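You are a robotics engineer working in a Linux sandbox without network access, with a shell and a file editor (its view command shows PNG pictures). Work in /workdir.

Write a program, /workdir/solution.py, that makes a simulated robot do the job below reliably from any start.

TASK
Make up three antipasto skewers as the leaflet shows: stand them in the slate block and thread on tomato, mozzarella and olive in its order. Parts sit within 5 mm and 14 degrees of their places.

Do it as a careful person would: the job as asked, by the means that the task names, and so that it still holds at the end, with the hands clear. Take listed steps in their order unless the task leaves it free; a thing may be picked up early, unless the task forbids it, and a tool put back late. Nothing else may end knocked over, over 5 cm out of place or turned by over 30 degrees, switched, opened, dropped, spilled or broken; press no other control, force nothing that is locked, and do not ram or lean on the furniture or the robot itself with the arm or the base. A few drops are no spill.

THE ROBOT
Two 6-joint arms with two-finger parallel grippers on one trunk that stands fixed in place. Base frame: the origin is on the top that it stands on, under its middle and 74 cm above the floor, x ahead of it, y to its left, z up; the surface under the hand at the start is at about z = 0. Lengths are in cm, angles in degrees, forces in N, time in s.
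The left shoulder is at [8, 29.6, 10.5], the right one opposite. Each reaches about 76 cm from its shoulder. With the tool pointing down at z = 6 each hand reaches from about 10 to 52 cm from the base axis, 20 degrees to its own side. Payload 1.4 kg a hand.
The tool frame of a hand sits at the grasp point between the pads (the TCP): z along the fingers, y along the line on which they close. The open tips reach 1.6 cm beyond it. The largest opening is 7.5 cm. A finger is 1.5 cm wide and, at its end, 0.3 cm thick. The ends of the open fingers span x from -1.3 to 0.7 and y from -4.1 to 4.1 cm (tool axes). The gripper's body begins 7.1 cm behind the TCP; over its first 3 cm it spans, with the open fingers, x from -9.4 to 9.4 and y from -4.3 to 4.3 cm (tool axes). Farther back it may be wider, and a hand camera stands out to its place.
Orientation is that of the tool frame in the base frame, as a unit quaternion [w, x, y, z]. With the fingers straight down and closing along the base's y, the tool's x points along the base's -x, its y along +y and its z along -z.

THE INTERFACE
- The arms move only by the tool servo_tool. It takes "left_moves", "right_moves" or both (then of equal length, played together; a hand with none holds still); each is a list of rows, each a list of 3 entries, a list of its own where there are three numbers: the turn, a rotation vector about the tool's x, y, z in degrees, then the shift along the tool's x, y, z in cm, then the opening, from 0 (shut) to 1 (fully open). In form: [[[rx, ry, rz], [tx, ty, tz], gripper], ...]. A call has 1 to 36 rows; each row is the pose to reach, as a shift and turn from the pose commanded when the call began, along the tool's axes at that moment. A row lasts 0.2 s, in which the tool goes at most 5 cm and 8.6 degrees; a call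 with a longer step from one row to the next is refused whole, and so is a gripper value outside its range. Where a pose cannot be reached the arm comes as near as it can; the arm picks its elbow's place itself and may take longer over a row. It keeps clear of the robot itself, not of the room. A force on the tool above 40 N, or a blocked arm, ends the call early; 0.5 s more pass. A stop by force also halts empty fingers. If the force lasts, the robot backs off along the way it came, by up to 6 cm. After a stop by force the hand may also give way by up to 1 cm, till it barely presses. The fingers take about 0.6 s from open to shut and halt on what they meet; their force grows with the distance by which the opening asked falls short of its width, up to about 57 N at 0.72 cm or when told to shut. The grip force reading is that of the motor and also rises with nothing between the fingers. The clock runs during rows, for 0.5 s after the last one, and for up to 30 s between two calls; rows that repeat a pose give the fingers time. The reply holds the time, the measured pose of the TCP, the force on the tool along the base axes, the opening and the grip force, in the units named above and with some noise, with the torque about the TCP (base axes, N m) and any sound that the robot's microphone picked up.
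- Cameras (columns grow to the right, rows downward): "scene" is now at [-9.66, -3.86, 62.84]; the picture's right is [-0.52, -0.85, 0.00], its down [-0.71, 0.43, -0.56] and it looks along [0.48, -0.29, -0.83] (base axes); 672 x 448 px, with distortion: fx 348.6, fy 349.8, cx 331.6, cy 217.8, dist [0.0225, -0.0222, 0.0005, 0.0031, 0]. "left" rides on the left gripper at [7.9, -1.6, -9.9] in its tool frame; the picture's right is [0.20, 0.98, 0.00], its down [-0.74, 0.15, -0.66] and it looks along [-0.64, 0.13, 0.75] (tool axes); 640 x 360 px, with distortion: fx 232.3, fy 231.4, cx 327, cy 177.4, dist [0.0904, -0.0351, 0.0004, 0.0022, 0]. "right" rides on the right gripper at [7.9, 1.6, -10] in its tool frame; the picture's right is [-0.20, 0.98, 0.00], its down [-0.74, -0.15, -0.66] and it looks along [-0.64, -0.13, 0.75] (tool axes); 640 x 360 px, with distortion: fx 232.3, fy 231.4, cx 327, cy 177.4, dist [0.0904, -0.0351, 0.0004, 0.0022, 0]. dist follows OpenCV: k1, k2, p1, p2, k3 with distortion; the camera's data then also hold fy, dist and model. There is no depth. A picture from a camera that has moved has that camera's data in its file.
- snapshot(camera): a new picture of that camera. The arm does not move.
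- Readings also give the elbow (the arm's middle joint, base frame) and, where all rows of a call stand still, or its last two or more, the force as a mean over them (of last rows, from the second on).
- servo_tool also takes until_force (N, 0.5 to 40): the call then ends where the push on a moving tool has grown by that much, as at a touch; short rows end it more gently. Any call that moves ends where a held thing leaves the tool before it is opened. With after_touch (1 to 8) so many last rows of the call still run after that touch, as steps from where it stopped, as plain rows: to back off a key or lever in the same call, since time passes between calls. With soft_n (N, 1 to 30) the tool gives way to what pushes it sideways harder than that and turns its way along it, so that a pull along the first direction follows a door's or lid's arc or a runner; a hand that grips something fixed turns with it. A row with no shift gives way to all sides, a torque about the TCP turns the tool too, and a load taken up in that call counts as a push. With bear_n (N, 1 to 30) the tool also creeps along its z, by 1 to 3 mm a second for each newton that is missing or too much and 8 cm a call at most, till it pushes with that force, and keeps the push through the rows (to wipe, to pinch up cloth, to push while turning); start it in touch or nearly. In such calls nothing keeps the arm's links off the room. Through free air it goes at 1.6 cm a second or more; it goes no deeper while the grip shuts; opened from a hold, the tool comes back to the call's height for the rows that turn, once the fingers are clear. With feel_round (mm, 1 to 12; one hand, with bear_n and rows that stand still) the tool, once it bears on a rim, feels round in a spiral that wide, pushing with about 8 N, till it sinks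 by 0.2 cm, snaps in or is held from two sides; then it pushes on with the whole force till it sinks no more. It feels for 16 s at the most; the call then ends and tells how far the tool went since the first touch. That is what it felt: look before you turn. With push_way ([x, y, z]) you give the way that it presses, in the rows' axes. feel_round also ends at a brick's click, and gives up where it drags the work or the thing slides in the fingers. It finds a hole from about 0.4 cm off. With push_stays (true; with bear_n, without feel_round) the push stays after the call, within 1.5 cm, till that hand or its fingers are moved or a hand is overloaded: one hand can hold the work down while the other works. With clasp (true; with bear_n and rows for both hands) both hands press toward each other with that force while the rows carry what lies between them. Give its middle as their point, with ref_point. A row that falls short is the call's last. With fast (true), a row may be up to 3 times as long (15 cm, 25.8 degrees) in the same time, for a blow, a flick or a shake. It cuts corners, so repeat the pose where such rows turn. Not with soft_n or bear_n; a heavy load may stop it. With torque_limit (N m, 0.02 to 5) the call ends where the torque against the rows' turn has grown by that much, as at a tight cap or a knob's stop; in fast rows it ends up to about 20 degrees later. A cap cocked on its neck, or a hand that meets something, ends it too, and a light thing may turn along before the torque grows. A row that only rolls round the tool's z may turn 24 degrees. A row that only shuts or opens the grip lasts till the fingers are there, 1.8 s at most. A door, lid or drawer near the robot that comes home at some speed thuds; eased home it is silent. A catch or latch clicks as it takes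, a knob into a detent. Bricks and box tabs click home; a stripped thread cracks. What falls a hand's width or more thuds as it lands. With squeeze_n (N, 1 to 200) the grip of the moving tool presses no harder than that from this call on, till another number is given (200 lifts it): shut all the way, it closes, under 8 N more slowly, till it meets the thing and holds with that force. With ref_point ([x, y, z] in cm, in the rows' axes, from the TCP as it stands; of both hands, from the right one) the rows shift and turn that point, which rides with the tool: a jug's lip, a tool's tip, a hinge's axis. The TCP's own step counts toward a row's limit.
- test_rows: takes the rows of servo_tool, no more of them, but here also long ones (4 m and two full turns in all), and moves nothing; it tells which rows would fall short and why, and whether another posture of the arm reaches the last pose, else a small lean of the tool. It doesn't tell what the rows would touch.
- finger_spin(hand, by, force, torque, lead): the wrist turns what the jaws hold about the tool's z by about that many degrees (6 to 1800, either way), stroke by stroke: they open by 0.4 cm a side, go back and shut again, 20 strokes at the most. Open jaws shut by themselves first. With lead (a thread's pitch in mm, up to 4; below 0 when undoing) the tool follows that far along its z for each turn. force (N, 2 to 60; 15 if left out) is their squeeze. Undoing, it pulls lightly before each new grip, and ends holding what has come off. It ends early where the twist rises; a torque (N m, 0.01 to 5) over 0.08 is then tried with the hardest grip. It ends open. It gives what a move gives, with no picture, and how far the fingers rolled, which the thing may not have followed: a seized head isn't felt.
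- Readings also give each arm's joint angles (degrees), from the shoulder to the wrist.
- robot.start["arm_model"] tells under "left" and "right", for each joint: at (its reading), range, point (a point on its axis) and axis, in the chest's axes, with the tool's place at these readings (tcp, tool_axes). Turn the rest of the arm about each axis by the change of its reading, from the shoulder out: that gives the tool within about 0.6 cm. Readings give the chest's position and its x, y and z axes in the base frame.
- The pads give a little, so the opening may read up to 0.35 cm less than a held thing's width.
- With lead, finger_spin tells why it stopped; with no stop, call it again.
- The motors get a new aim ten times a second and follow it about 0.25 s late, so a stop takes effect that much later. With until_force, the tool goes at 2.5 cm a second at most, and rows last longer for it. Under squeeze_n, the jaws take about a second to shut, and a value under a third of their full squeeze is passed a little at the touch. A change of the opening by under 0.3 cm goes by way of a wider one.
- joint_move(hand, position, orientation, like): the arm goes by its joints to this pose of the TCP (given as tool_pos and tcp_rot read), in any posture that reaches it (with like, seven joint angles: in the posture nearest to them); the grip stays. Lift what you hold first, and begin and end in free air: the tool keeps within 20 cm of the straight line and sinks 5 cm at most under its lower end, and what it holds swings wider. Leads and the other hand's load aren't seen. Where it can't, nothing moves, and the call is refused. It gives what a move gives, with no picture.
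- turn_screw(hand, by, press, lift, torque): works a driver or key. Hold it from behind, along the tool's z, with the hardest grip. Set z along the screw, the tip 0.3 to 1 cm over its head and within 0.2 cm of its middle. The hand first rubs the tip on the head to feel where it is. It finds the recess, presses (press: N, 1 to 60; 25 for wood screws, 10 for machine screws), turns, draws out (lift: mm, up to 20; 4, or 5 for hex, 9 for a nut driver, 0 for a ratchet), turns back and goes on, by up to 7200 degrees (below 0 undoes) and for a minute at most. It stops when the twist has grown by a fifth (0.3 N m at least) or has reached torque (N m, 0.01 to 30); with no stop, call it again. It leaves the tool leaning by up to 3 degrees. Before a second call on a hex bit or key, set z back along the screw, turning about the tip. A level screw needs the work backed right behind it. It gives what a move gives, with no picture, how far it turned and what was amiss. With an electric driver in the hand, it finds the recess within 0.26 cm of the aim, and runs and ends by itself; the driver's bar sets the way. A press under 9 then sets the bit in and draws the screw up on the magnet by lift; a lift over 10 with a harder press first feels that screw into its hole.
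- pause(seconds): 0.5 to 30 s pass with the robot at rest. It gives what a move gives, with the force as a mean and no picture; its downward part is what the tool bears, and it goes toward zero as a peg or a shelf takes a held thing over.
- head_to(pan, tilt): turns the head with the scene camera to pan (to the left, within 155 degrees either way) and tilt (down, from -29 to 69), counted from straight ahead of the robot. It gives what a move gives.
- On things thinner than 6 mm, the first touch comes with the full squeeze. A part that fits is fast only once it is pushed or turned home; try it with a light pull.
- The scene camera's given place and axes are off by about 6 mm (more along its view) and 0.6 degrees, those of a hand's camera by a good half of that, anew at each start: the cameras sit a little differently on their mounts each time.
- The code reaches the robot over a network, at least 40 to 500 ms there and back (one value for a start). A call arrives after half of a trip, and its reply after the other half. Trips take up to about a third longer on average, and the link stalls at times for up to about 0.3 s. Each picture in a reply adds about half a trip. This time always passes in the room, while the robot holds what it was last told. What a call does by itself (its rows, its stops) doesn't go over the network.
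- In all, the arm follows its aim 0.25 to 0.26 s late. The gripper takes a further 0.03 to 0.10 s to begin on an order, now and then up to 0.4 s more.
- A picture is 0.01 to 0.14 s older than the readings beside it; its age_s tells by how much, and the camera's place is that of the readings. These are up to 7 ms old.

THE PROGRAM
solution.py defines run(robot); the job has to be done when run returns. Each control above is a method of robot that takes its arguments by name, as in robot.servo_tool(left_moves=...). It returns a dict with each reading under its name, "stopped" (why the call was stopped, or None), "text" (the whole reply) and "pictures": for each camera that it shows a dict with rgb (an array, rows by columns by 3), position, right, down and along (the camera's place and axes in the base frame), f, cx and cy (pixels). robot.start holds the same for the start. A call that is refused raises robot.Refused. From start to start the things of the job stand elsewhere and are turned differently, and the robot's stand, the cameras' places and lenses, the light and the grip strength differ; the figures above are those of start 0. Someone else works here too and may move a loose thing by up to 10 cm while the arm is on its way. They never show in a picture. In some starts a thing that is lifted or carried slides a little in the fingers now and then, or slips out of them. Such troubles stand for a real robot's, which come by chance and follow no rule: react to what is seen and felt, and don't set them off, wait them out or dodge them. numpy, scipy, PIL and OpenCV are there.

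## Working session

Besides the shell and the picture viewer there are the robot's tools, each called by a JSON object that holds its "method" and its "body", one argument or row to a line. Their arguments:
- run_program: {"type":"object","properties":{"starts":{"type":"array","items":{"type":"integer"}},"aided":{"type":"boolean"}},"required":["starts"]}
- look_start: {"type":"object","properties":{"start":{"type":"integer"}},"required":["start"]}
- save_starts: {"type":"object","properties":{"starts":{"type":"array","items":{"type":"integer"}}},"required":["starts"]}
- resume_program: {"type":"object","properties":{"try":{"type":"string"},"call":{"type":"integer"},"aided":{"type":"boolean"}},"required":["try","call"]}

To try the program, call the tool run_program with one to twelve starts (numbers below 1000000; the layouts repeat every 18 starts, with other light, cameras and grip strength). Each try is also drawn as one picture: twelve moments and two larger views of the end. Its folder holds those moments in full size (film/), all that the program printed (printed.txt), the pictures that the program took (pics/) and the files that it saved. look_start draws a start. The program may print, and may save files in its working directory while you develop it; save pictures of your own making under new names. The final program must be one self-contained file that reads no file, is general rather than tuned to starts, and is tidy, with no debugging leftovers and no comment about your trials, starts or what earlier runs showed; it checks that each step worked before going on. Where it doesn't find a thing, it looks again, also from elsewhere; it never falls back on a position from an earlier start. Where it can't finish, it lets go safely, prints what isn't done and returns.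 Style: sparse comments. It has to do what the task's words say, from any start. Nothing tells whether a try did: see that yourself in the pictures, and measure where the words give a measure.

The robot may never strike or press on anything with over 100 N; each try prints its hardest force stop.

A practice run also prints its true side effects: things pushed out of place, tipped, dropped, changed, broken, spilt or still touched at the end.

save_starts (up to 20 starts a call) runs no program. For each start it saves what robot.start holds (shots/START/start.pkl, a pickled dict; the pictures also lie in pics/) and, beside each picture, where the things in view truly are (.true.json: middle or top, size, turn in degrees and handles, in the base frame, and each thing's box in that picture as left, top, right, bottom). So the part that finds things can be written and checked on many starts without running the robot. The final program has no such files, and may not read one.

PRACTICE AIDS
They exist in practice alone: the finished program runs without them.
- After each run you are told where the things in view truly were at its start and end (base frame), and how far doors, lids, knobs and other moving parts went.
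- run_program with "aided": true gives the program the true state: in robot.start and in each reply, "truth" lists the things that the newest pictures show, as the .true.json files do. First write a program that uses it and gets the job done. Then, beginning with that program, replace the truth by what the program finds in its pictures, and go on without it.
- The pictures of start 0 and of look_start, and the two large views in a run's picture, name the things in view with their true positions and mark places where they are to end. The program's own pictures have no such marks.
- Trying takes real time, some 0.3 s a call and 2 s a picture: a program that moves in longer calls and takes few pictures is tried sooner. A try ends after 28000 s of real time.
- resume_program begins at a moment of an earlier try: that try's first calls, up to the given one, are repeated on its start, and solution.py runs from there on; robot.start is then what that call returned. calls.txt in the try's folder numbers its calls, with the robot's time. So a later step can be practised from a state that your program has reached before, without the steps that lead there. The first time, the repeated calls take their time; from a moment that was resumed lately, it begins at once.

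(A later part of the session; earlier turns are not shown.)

View /workdir/tmp/tile0.png

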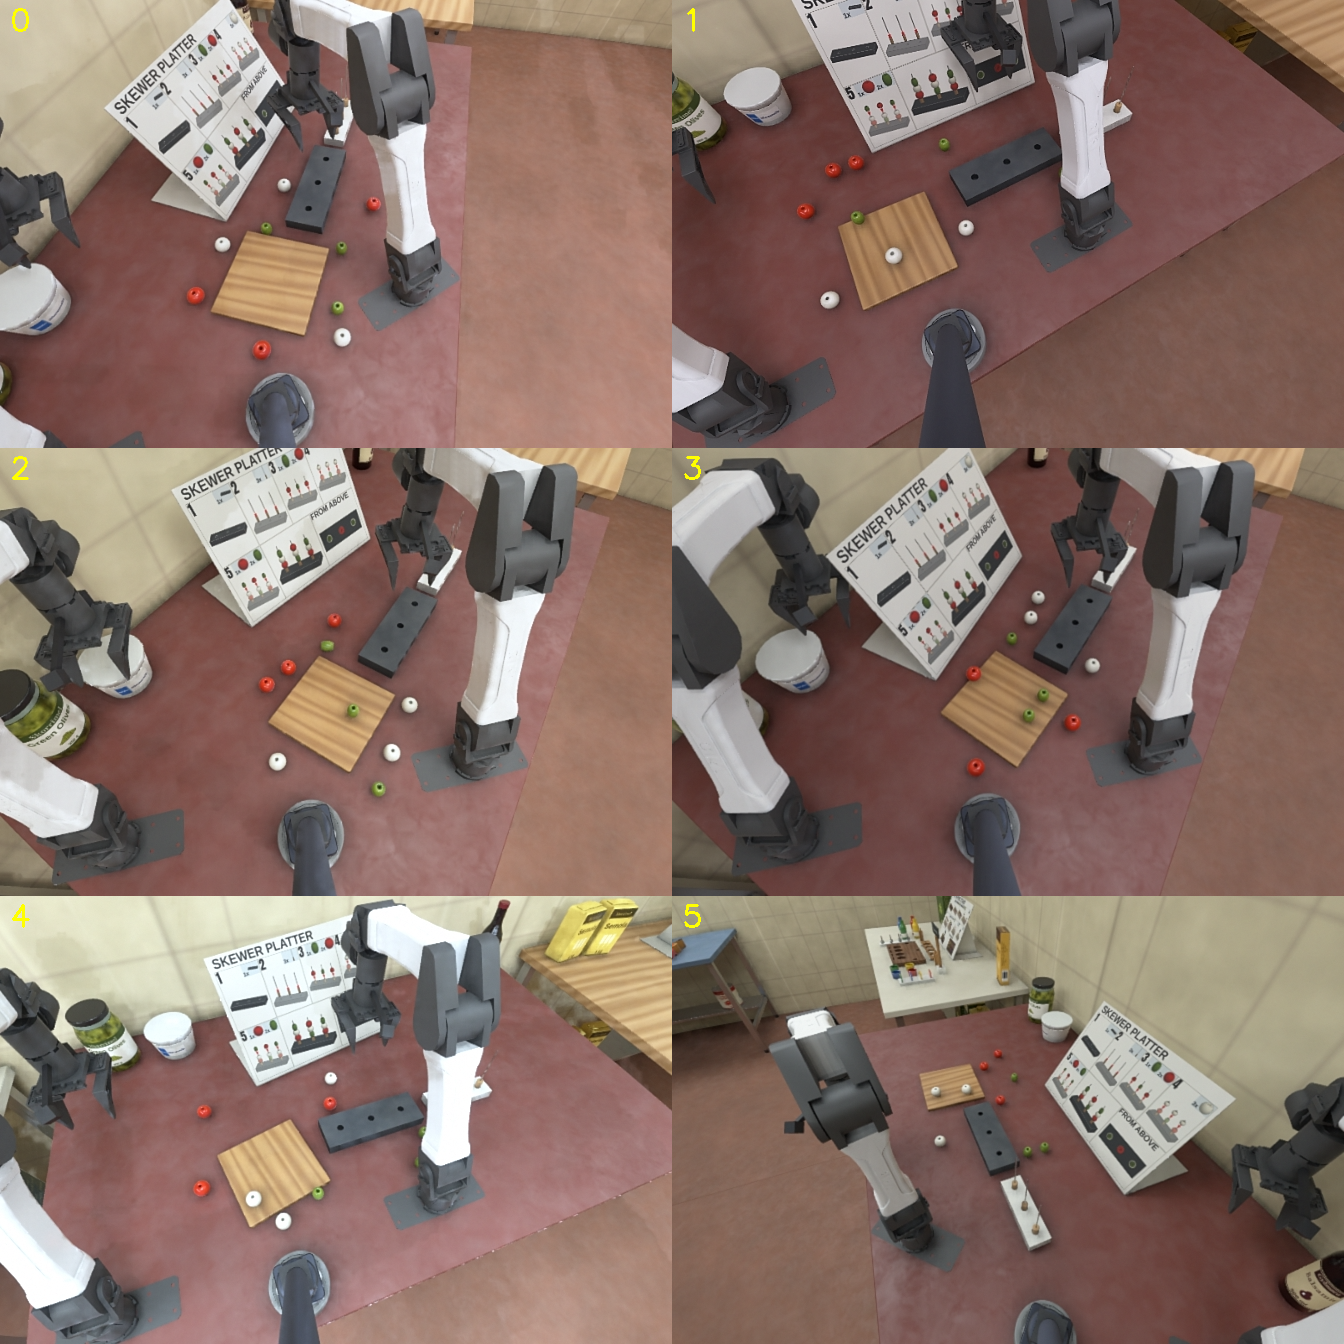

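View /workdir/tmp/tile1.png

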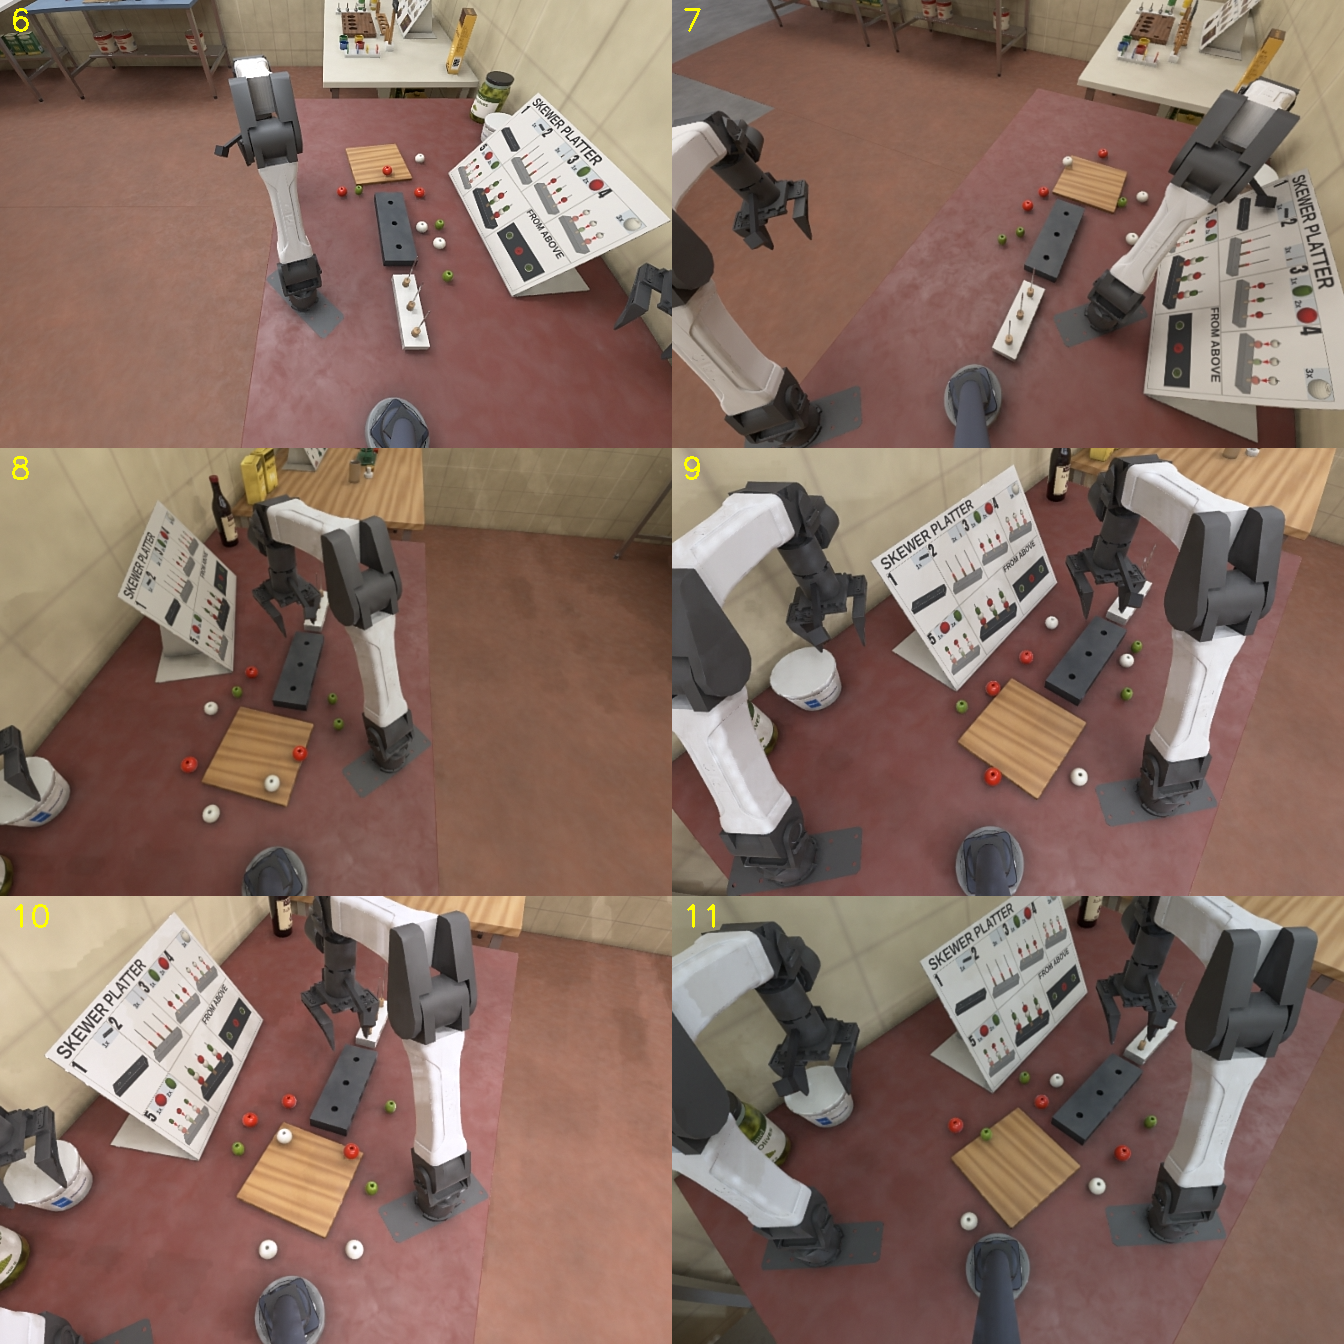

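View /workdir/tmp/tile2.png

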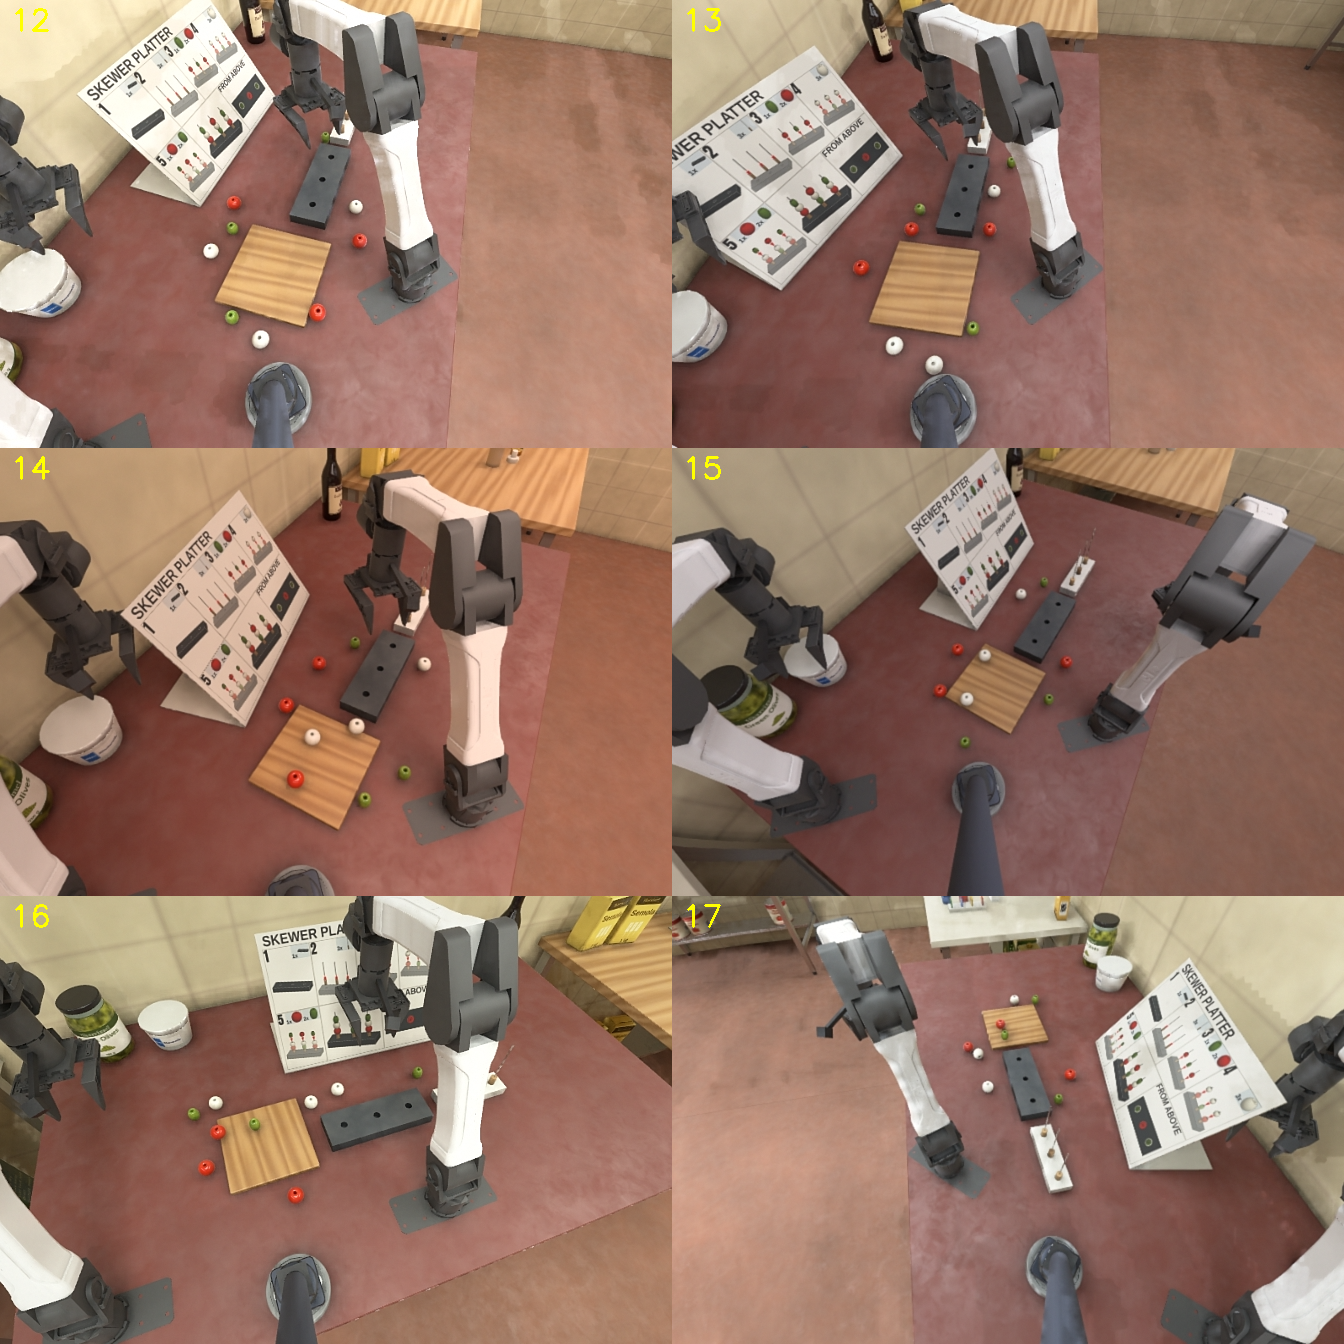

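```bash
cd /workdir; cat > tmp/z.py <<'E'
import pickle,cv2,numpy as np,json
def g(s,c): return pickle.load(open(f'shots/{s}/start.pkl','rb'))['pictures'][c]['rgb'][:,:,::-1].copy()
a=cv2.resize(g(7,'scene')[160:448,450:672],None,fx=3.5,fy=3.5,interpolation=cv2.INTER_CUBIC)
a=cv2.rotate(a,cv2.ROTATE_90_COUNTERCLOCKWISE)
cv2.imwrite('tmp/a.png',a)
ims=[g(s,c) for s,c in [(1,'right'),(16,'right'),(3,'right'),(9,'right'),(5,'right'),(17,'right')]]
cv2.imwrite('tmp/b.png',np.vstack([np.hstack(ims[2*r:2*r+2]) for r in range(3)]))
E
python3 tmp/z.py
```

```text
(no output)
```

View /workdir/tmp/a.png

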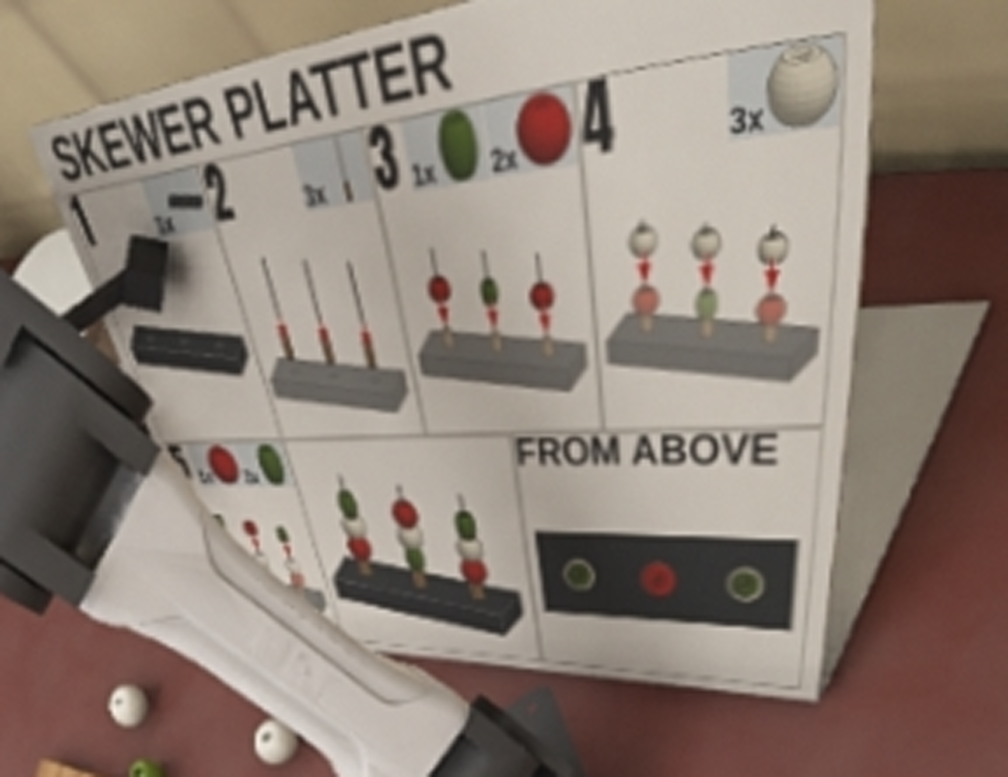

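View /workdir/tmp/b.png

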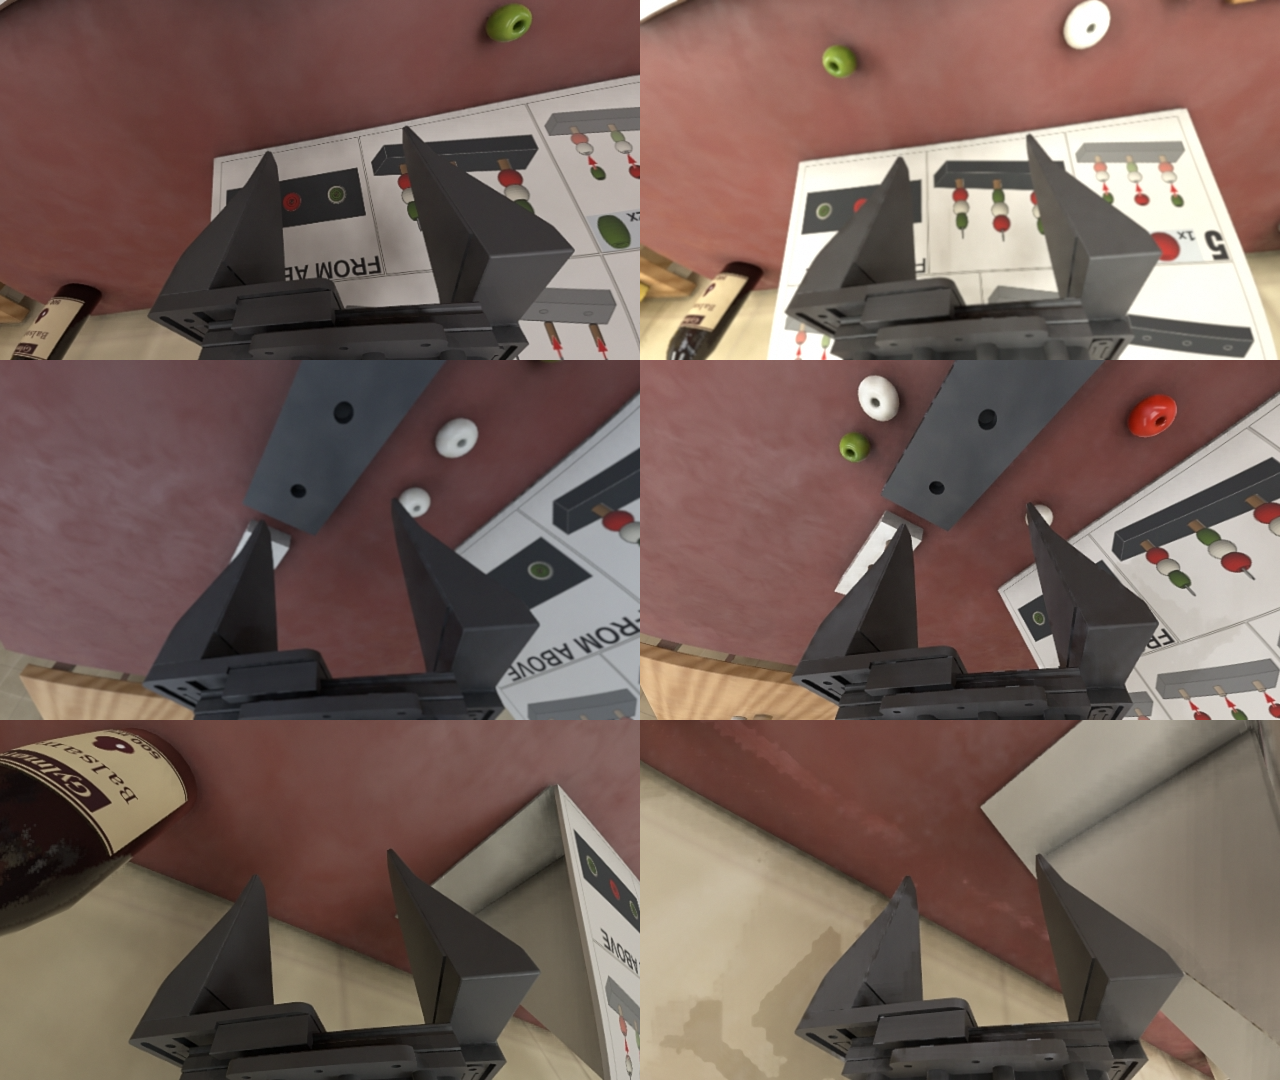

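```bash
cd /workdir; mkdir -p dev; cat > dev/base.py <<'E'
import numpy as np, cv2, pickle, os, sys, time
from scipy.spatial.transform import Rotation as Rot
np.set_printoptions(precision=2, suppress=True, linewidth=160)
def q2R(q): return Rot.from_quat([q[1],q[2],q[3],q[0]]).as_matrix()
def R2q(R):
    x,y,z,w=Rot.from_matrix(R).as_quat(); return [float(w),float(x),float(y),float(z)]
def rv(v): return Rot.from_rotvec(np.radians(v)).as_matrix()
def vr(R): return np.degrees(Rot.from_matrix(R).as_rotvec())
DOWN=np.diag([-1.,1,-1])
def ori(yaw,pitch=0,roll=0):
    return rv([0,0,yaw])@rv([0,-pitch,0])@rv([roll,0,0])@DOWN
LOG=[]
class Arm:
    def __init__(s,robot,h):
        s.r=robot; s.h=h; s.last=robot.start; s.g=1.0
        s.p,s.R=s.meas()
    def meas(s):
        return np.array(s.last[s.h+'_tool_pos'],float),q2R(s.last[s.h+'_tcp_rot'])
    def rec(s,name,res):
        s.last=res
        LOG.append(dict(name=name,h=s.h,cp=s.p.copy(),cR=s.R.copy(),res=res))
        p,R=s.meas()
        print(len(LOG)-1,name,'t',res['t'],'cmd',s.p,'err',p-s.p,vr(R@s.R.T),'F',res[s.h+'_wrist_force'],'w',res[s.h+'_gripper_width'],res[s.h+'_grip_force'],'q',res[s.h+'_joint angles'],res['stopped'],list(res.get('pictures') or {}))
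        return res
    def go(s,p=None,R=None,g=None,step=2.5,ang=6,hold=0,**kw):
        p=s.p if p is None else np.array(p,float); R=s.R if R is None else R
        if g is not None: s.g=g
        d=s.R.T@(p-s.p); w=vr(s.R.T@R)
        n=int(max(1,np.ceil(np.linalg.norm(d)/step),np.ceil(np.linalg.norm(w)/ang)))
        rows=[[list(map(float,w*k/n)),list(map(float,d*k/n)),s.g] for k in list(range(1,n+1))+[n]*hold]
        res=s.r.servo_tool(**{s.h+'_moves':rows},**kw)
        s.p,s.R=p,R
        return s.rec('go',res)
    def jm(s,p,R):
        res=s.r.joint_move(hand=s.h,position=[float(v) for v in p],orientation=R2q(R))
        s.p,s.R=np.array(p,float),R
        return s.rec('jm',res)
    def snap(s,c=None):
        return s.rec('snap',s.r.snapshot(camera=c or s.h))
def save():
    pickle.dump(LOG,open('log.pkl','wb'))
E
cat > dev/e1.py <<'E'
def run(robot):
    print(os.getcwd(), os.path.exists('/workdir/dev/base.py'), [a for a in dir(robot) if not a.startswith('_')])
    print(robot.start.get('truth'))
    a=Arm(robot,'right')
    LOG.append(dict(name='start',res=robot.start))
    try:
        r=a.go([36,-29.5,15],ori(0)); print(r['text']); print(r.keys())
        r=a.jm([34,-29,15],ori(-20)); print(r['text'])
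        r=a.snap(); print(r['text']); print(r.get('truth'))
        a.go([38,-29,12],ori(-45,10)); a.snap()
        a.go([44,-35,14],ori(-45,25)); a.snap()
        a.go([46,-37,18],ori(-15,25)); a.snap()
        a.go([49,-41,17],ori(-15,15)); a.snap(); a.snap('scene')
        a.go([40,-30,17],ori(0,10)); 
        a.go([36.4,-27.2,6],ori(0,0)); a.snap()
        for d in ([.1,0,0],)*5+([-.1,0,0],)*6+([0,.1,0],)*5+([0,-.1,0],)*6+([0,0,.1],)*5+([0,0,-.1],)*6:
            a.go(a.p+d)
        a.go([40.8,-20.7,7],ori(0,0)); a.snap()
        a.go([40.8,-20.7,2.5],ori(0,0)); a.snap()
        a.go([40.8,-20.7,10],ori(0,0)); 
        r=robot.head_to(pan=-30,tilt=45); print(r['text'])
    finally:
        save()
E
cat dev/base.py dev/e1.py > solution.py
```

```text
(no output)
```

{"method": "run_program", "body": {
  "starts": [0],
  "aided": true
}}

```text
start 0: the program crashed; ended at 2 s after 3 calls; force stops 0; side effects: none; picture: runs/003_start0/film.png
truly, at the start (base frame, cm): cherry tomato middle [10.0, -1.1, 1.3], turned -43.0 degrees; mozzarella ball middle [40.8, -20.7, 1.3], turned 137.0 degrees; pitted olive middle [32.0, -12.2, 1.4], turned 120.0 degrees; buffet skewer middle [52.7, -43.5, 7.3], turned -45.0 degrees; pitted olive middle [19.8, -23.2, 1.4], turned 9.0 degrees; mozzarella ball middle [4.8, -14.0, 1.3], turned -89.0 degrees; cherry tomato middle [25.7, -35.1, 1.3], turned 53.0 degrees; buffet skewer middle [56.6, -47.4, 7.3], turned -45.0 degrees; cherry tomato middle [25.4, 5.4, 1.3], turned 105.0 degrees; mozzarella ball middle [33.2, -2.8, 1.3], turned -59.0 degrees; pitted olive middle [9.6, -16.0, 1.4], turned -54.0 degrees; slate block middle [36.4, -27.2, 1.4], turned -45.0 degrees; mozzarella tub middle [38.0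, 30.9, 3.8], turned -54.0 degrees; green olives jar middle [27.9, 42.1, 8.0], turned -38.0 degrees; leaflet middle [59.9, -15.3, 13.3], turned -49.0 degrees; beech board middle [21.2, -8.5, 0.6], turned -45.0 degrees
truly, at the end (base frame, cm): buffet skewer middle [48.8, -39.6, 7.3], turned -45.0 degrees; cherry tomato middle [10.0, -1.1, 1.3], turned -43.0 degrees; mozzarella ball middle [40.8, -20.7, 1.3], turned 137.0 degrees; pitted olive middle [32.0, -12.2, 1.4], turned 120.0 degrees; buffet skewer middle [52.7, -43.5, 7.3], turned -45.0 degrees; pitted olive middle [19.8, -23.2, 1.4], turned 9.0 degrees; mozzarella ball middle [4.8, -14.0, 1.3], turned -89.0 degrees; cherry tomato middle [25.7, -35.1, 1.3], turned 53.0 degrees; buffet skewer middle [56.6, -47.4, 7.3], turned -45.0 degrees; cherry tomato middle [25.4, 5.4, 1.3], turned 105.0 degrees; mozzarella ball middle [33.2, -2.8, 1.3], turned -59.0 degrees; pitted olive middle [9.6, -16.0, 1.4], turned -54.0 degrees; mozzarella tub middle [38.0, 30.9, 3.8], turned -54.0 degrees; slate block middle [36.4, -27.2, 1.4], turned -45.0 degrees; green olives jar middle [27.9, 42.1, 8.0], turned -38.0 degrees; beech board middle [21.2, -8.5, 0.6], turned -45.0 degrees
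st_force: [4.4, 0.1, 2.0]
right_ft_torque: [0.04, -0.05, -0.08]
right_gripper_width: 7.5
right_grip_force: 0.1
right_joint angles: [0.6, 16.6, 0.0, 80.3, 82.8, 89.7, 1.0]
right_elbow: [15.48, -29.97, 35.89]
right joints allow a turn about the tool's z of: [120.0, -120.0]
chest position: [-0.03, 0.01, 10.49]
chest axes: [[1.0, 0.0, 0.0], [0.0, 1.0, 0.0], [0.0, 0.0, 1.0]]
head pan, tilt: [-31.4, 56.1]
dict_keys(['stopped', 'text', 't', 'left_tool_pos', 'left_tcp_rot', 'left_wrist_force', 'left_ft_torque', 'left_gripper_width', 'left_grip_force', 'left_joint angles', 'left_elbow', 'right_tool_pos', 'right_tcp_rot', 'right_wrist_force', 'right_ft_torque', 'right_gripper_width', 'right_grip_force', 'right_joint angles', 'right_elbow', "right joints allow a turn about the tool's z of", 'chest position', 'chest axes', 'head pan, tilt', 'truth', 'pictures'])
2 jm t 2.0 cmd [ 34. -29.  15.] err [ 0.11  0.19 -0.1 ] [0.44 0.5  0.77] F [4.8, 0.5, 2.4] w 7.5 0.2 q [-0.6, 11.8, 0.0, 86.2, 82.5, 89.6, 18.6] None []
t: 2.0
left_tool_pos: [38.84, 22.1, 13.09]
left_tcp_rot: [-0.006, 0.0, 1.0, -0.004]
left_wrist_force: [-0.8, -0.1, -0.2]
left_ft_torque: [-0.01, -0.02, 0.02]
left_gripper_width: 7.5
left_grip_force: 0.1
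left_joint angles: [11.7, 25.1, 0.0, 72.6, 82.8, 89.4, 11.7]
left_elbow: [18.69, 27.47, 34.58]
right_tool_pos: [34.11, -28.81, 14.9]
right_tcp_rot: [-0.005, 0.167, 0.986, 0.003]
right_wrist_force: [4.8, 0.5, 2.4]
right_ft_torque: [0.06, 0.06, 0.03]
right_gripper_width: 7.5
right_grip_force: 0.2
right_joint angles: [-0.6, 11.8, 0.0, 86.2, 82.5, 89.6, 18.6]
right_elbow: [13.57, -30.22, 36.01]
chest position: [-0.03, 0.01, 10.49]
chest axes: [[1.0, 0.0, 0.0], [0.0, 1.0, 0.0], [0.0, 0.0, 1.0]]
head pan, tilt: [-31.4, 56.1]
Traceback (most recent call last):
  File "solution.py", line 50, in run
    r=a.snap(); print(r['text']); print(r.get('truth'))
  File "solution.py", line 39, in snap
    return s.rec('snap',s.r.snapshot(camera=c or s.h))
           ~~~~~^^^^^^^^^^^^^^^^^^^^^^^^^^^^^^^^^^^^^^
  File "solution.py", line 22, in rec
    p,R=s.meas()
        ~~~~~~^^
  File "solution.py", line 18, in meas
    return np.array(s.last[s.h+'_tool_pos'],float),q2R(s.last[s.h+'_tcp_rot'])
                    ~~~~~~^^^^^^^^^^^^^^^^^
KeyError: 'right_tool_pos'
```

```bash
cd /workdir; ls runs/003_start0 runs/003_start0/*/; head -c 1500 runs/003_start0/printed.txt; echo; cat runs/003_start0/calls.txt | cut -c1-300
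python3 - <<'E'
s=open('dev/base.py').read()
s=s.replace("        s.last=res\n","        res={**s.last,**res}; s.last=res\n")
s=s.replace("""        print(len(LOG)-1,name,""","""        out(len(LOG)-1,name,""")
s=s.replace("LOG=[]","LOG=[]\ndef out(*a):\n    with open('out.txt','a') as f: print(*a,file=f)\n")
open('dev/base.py','w').write(s)
s=open('dev/e1.py').read().replace('print(','out(')
open('dev/e1.py','w').write(s)
E
cat dev/base.py dev/e1.py > solution.py
```

```text
runs/003_start0:
calls.txt
film
film.png
log.pkl
pics
printed.txt
solution.py

runs/003_start0/film/:
00_0s.png
01_0s.png
02_0s.png
03_0s.png
04_0s.png
05_0s.png
06_2s.png
07_2s.png
08_2s.png
09_2s.png
10_2s.png
11_2s.png

runs/003_start0/pics/:
000_left.json
000_left.png
000_right.json
000_right.png
000_scene.json
000_scene.png
003_right.json
003_right.png
/workdir/runs/003_start0 True ['Refused', 'start']
[{'name': 'cherry tomato', 'centre': [10.0, -1.1, 1.3], 'size': [3.1, 3.1, 2.6], 'yaw': -43.0, 'tilt': 0, 'foot_top_z': [0.0, 2.6]}, {'name': 'mozzarella ball', 'centre': [40.8, -20.7, 1.3], 'size': [3.0, 3.0, 2.5], 'yaw': 137.0, 'tilt': 0, 'foot_top_z': [0.0, 2.5]}, {'name': 'pitted olive', 'centre': [32.0, -12.2, 1.4], 'size': [2.3, 2.3, 2.7], 'yaw': 120.0, 'tilt': 0, 'foot_top_z': [0.0, 2.7]}, {'name': 'buffet skewer', 'centre': [52.7, -43.5, 7.3], 'size': [1.4, 1.4, 13.4], 'yaw': -45.0, 'tilt': 0, 'foot_top_z': [0.6, 14.0]}, {'name': 'pitted olive', 'centre': [19.8, -23.2, 1.4], 'size': [2.3, 2.3, 2.7], 'yaw': 9.0, 'tilt': 0, 'foot_top_z': [0.0, 2.7]}, {'name': 'mozzarella ball', 'centre': [4.8, -14.0, 1.3], 'size': [3.0, 3.0, 2.5], 'yaw': -89.0, 'tilt': 0, 'foot_top_z': [0.0, 2.5]}, {'name': 'cherry tomato', 'centre': [25.7, -35.1, 1.3], 'size': [3.1, 3.1, 2.6], 'yaw': 53.0, 'tilt': 0, 'foot_top_z':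 [0.0, 2.6]}, {'name': 'buffet skewer', 'centre': [56.6, -47.4, 7.3], 'size': [1.4, 1.4, 13.4], 'yaw': -45.0, 'tilt': 0, 'foot_top_z': [0.6, 14.0]}, {'name': 'cherry tomato', 'centre': [25.4, 5.4, 1.3], 'size': [3.1, 3.1, 2.6], 'yaw': 105.0, 'tilt': 0, 'foot_top_z': [0.0, 2.6]}, {'name': 'mozzarella ball', 'centre': [33.2, -2.8, 1.3], 'size': [3.0, 3.0, 2.5], 'yaw': -59.0, 'tilt': 0, 'foot_top_z': [0.0, 2.5]}, {'name': 'pitted olive', 'centre': [9.6, -16.0, 1.4], 'size': [2.3, 2.3, 2.7], 'yaw': -54.0, 'tilt': 0, 'foot_top_z': 
1 1.1 s servo_tool
2 2.0 s joint_move
3 2.2 s snapshot
```

{"method": "run_program", "body": {
  "starts": [0],
  "aided": true
}}

```text
start 0: the program ran to its end; ended at 48 s after 54 calls; force stops 0; side effects: none; picture: runs/004_start0/film.png
truly, at the start (base frame, cm): cherry tomato middle [10.0, -1.1, 1.3], turned -43.0 degrees; mozzarella ball middle [40.8, -20.7, 1.3], turned 137.0 degrees; pitted olive middle [32.0, -12.2, 1.4], turned 120.0 degrees; buffet skewer middle [52.7, -43.5, 7.3], turned -45.0 degrees; pitted olive middle [19.8, -23.2, 1.4], turned 9.0 degrees; mozzarella ball middle [4.8, -14.0, 1.3], turned -89.0 degrees; cherry tomato middle [25.7, -35.1, 1.3], turned 53.0 degrees; buffet skewer middle [56.6, -47.4, 7.3], turned -45.0 degrees; cherry tomato middle [25.4, 5.4, 1.3], turned 105.0 degrees; mozzarella ball middle [33.2, -2.8, 1.3], turned -59.0 degrees; pitted olive middle [9.6, -16.0, 1.4], turned -54.0 degrees; slate block middle [36.4, -27.2, 1.4], turned -45.0 degrees; mozzarella tub middle [38.0, 30.9, 3.8], turned -54.0 degrees; green olives jar middle [27.9, 42.1, 8.0], turned -38.0 degrees; leaflet middle [59.9, -15.3, 13.3], turned -49.0 degrees; beech board middle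 [21.2, -8.5, 0.6], turned -45.0 degrees
truly, at the end (base frame, cm): buffet skewer middle [48.8, -39.6, 7.3], turned -45.0 degrees; cherry tomato middle [10.0, -1.1, 1.3], turned -43.0 degrees; mozzarella ball middle [40.8, -20.7, 1.3], turned 137.0 degrees; pitted olive middle [32.0, -12.2, 1.4], turned 120.0 degrees; buffet skewer middle [52.7, -43.5, 7.3], turned -45.0 degrees; pitted olive middle [19.8, -23.2, 1.4], turned 9.0 degrees; mozzarella ball middle [4.8, -14.0, 1.3], turned -89.0 degrees; cherry tomato middle [25.7, -35.1, 1.3], turned 53.0 degrees; buffet skewer middle [56.6, -47.4, 7.3], turned -45.0 degrees; cherry tomato middle [25.4, 5.4, 1.3], turned 105.0 degrees; mozzarella ball middle [33.2, -2.8, 1.3], turned -59.0 degrees; pitted olive middle [9.6, -16.0, 1.4], turned -54.0 degrees; slate block middle [36.4, -27.2, 1.4], turned -45.0 degrees; mozzarella tub middle [38.0, 30.9, 3.8], turned -54.0 degrees; leaflet middle [59.9, -15.3, 13.3], turned -49.0 degrees; green olives jar middle [27.9, 42.1, 8.0], turned -38.0 degrees
```

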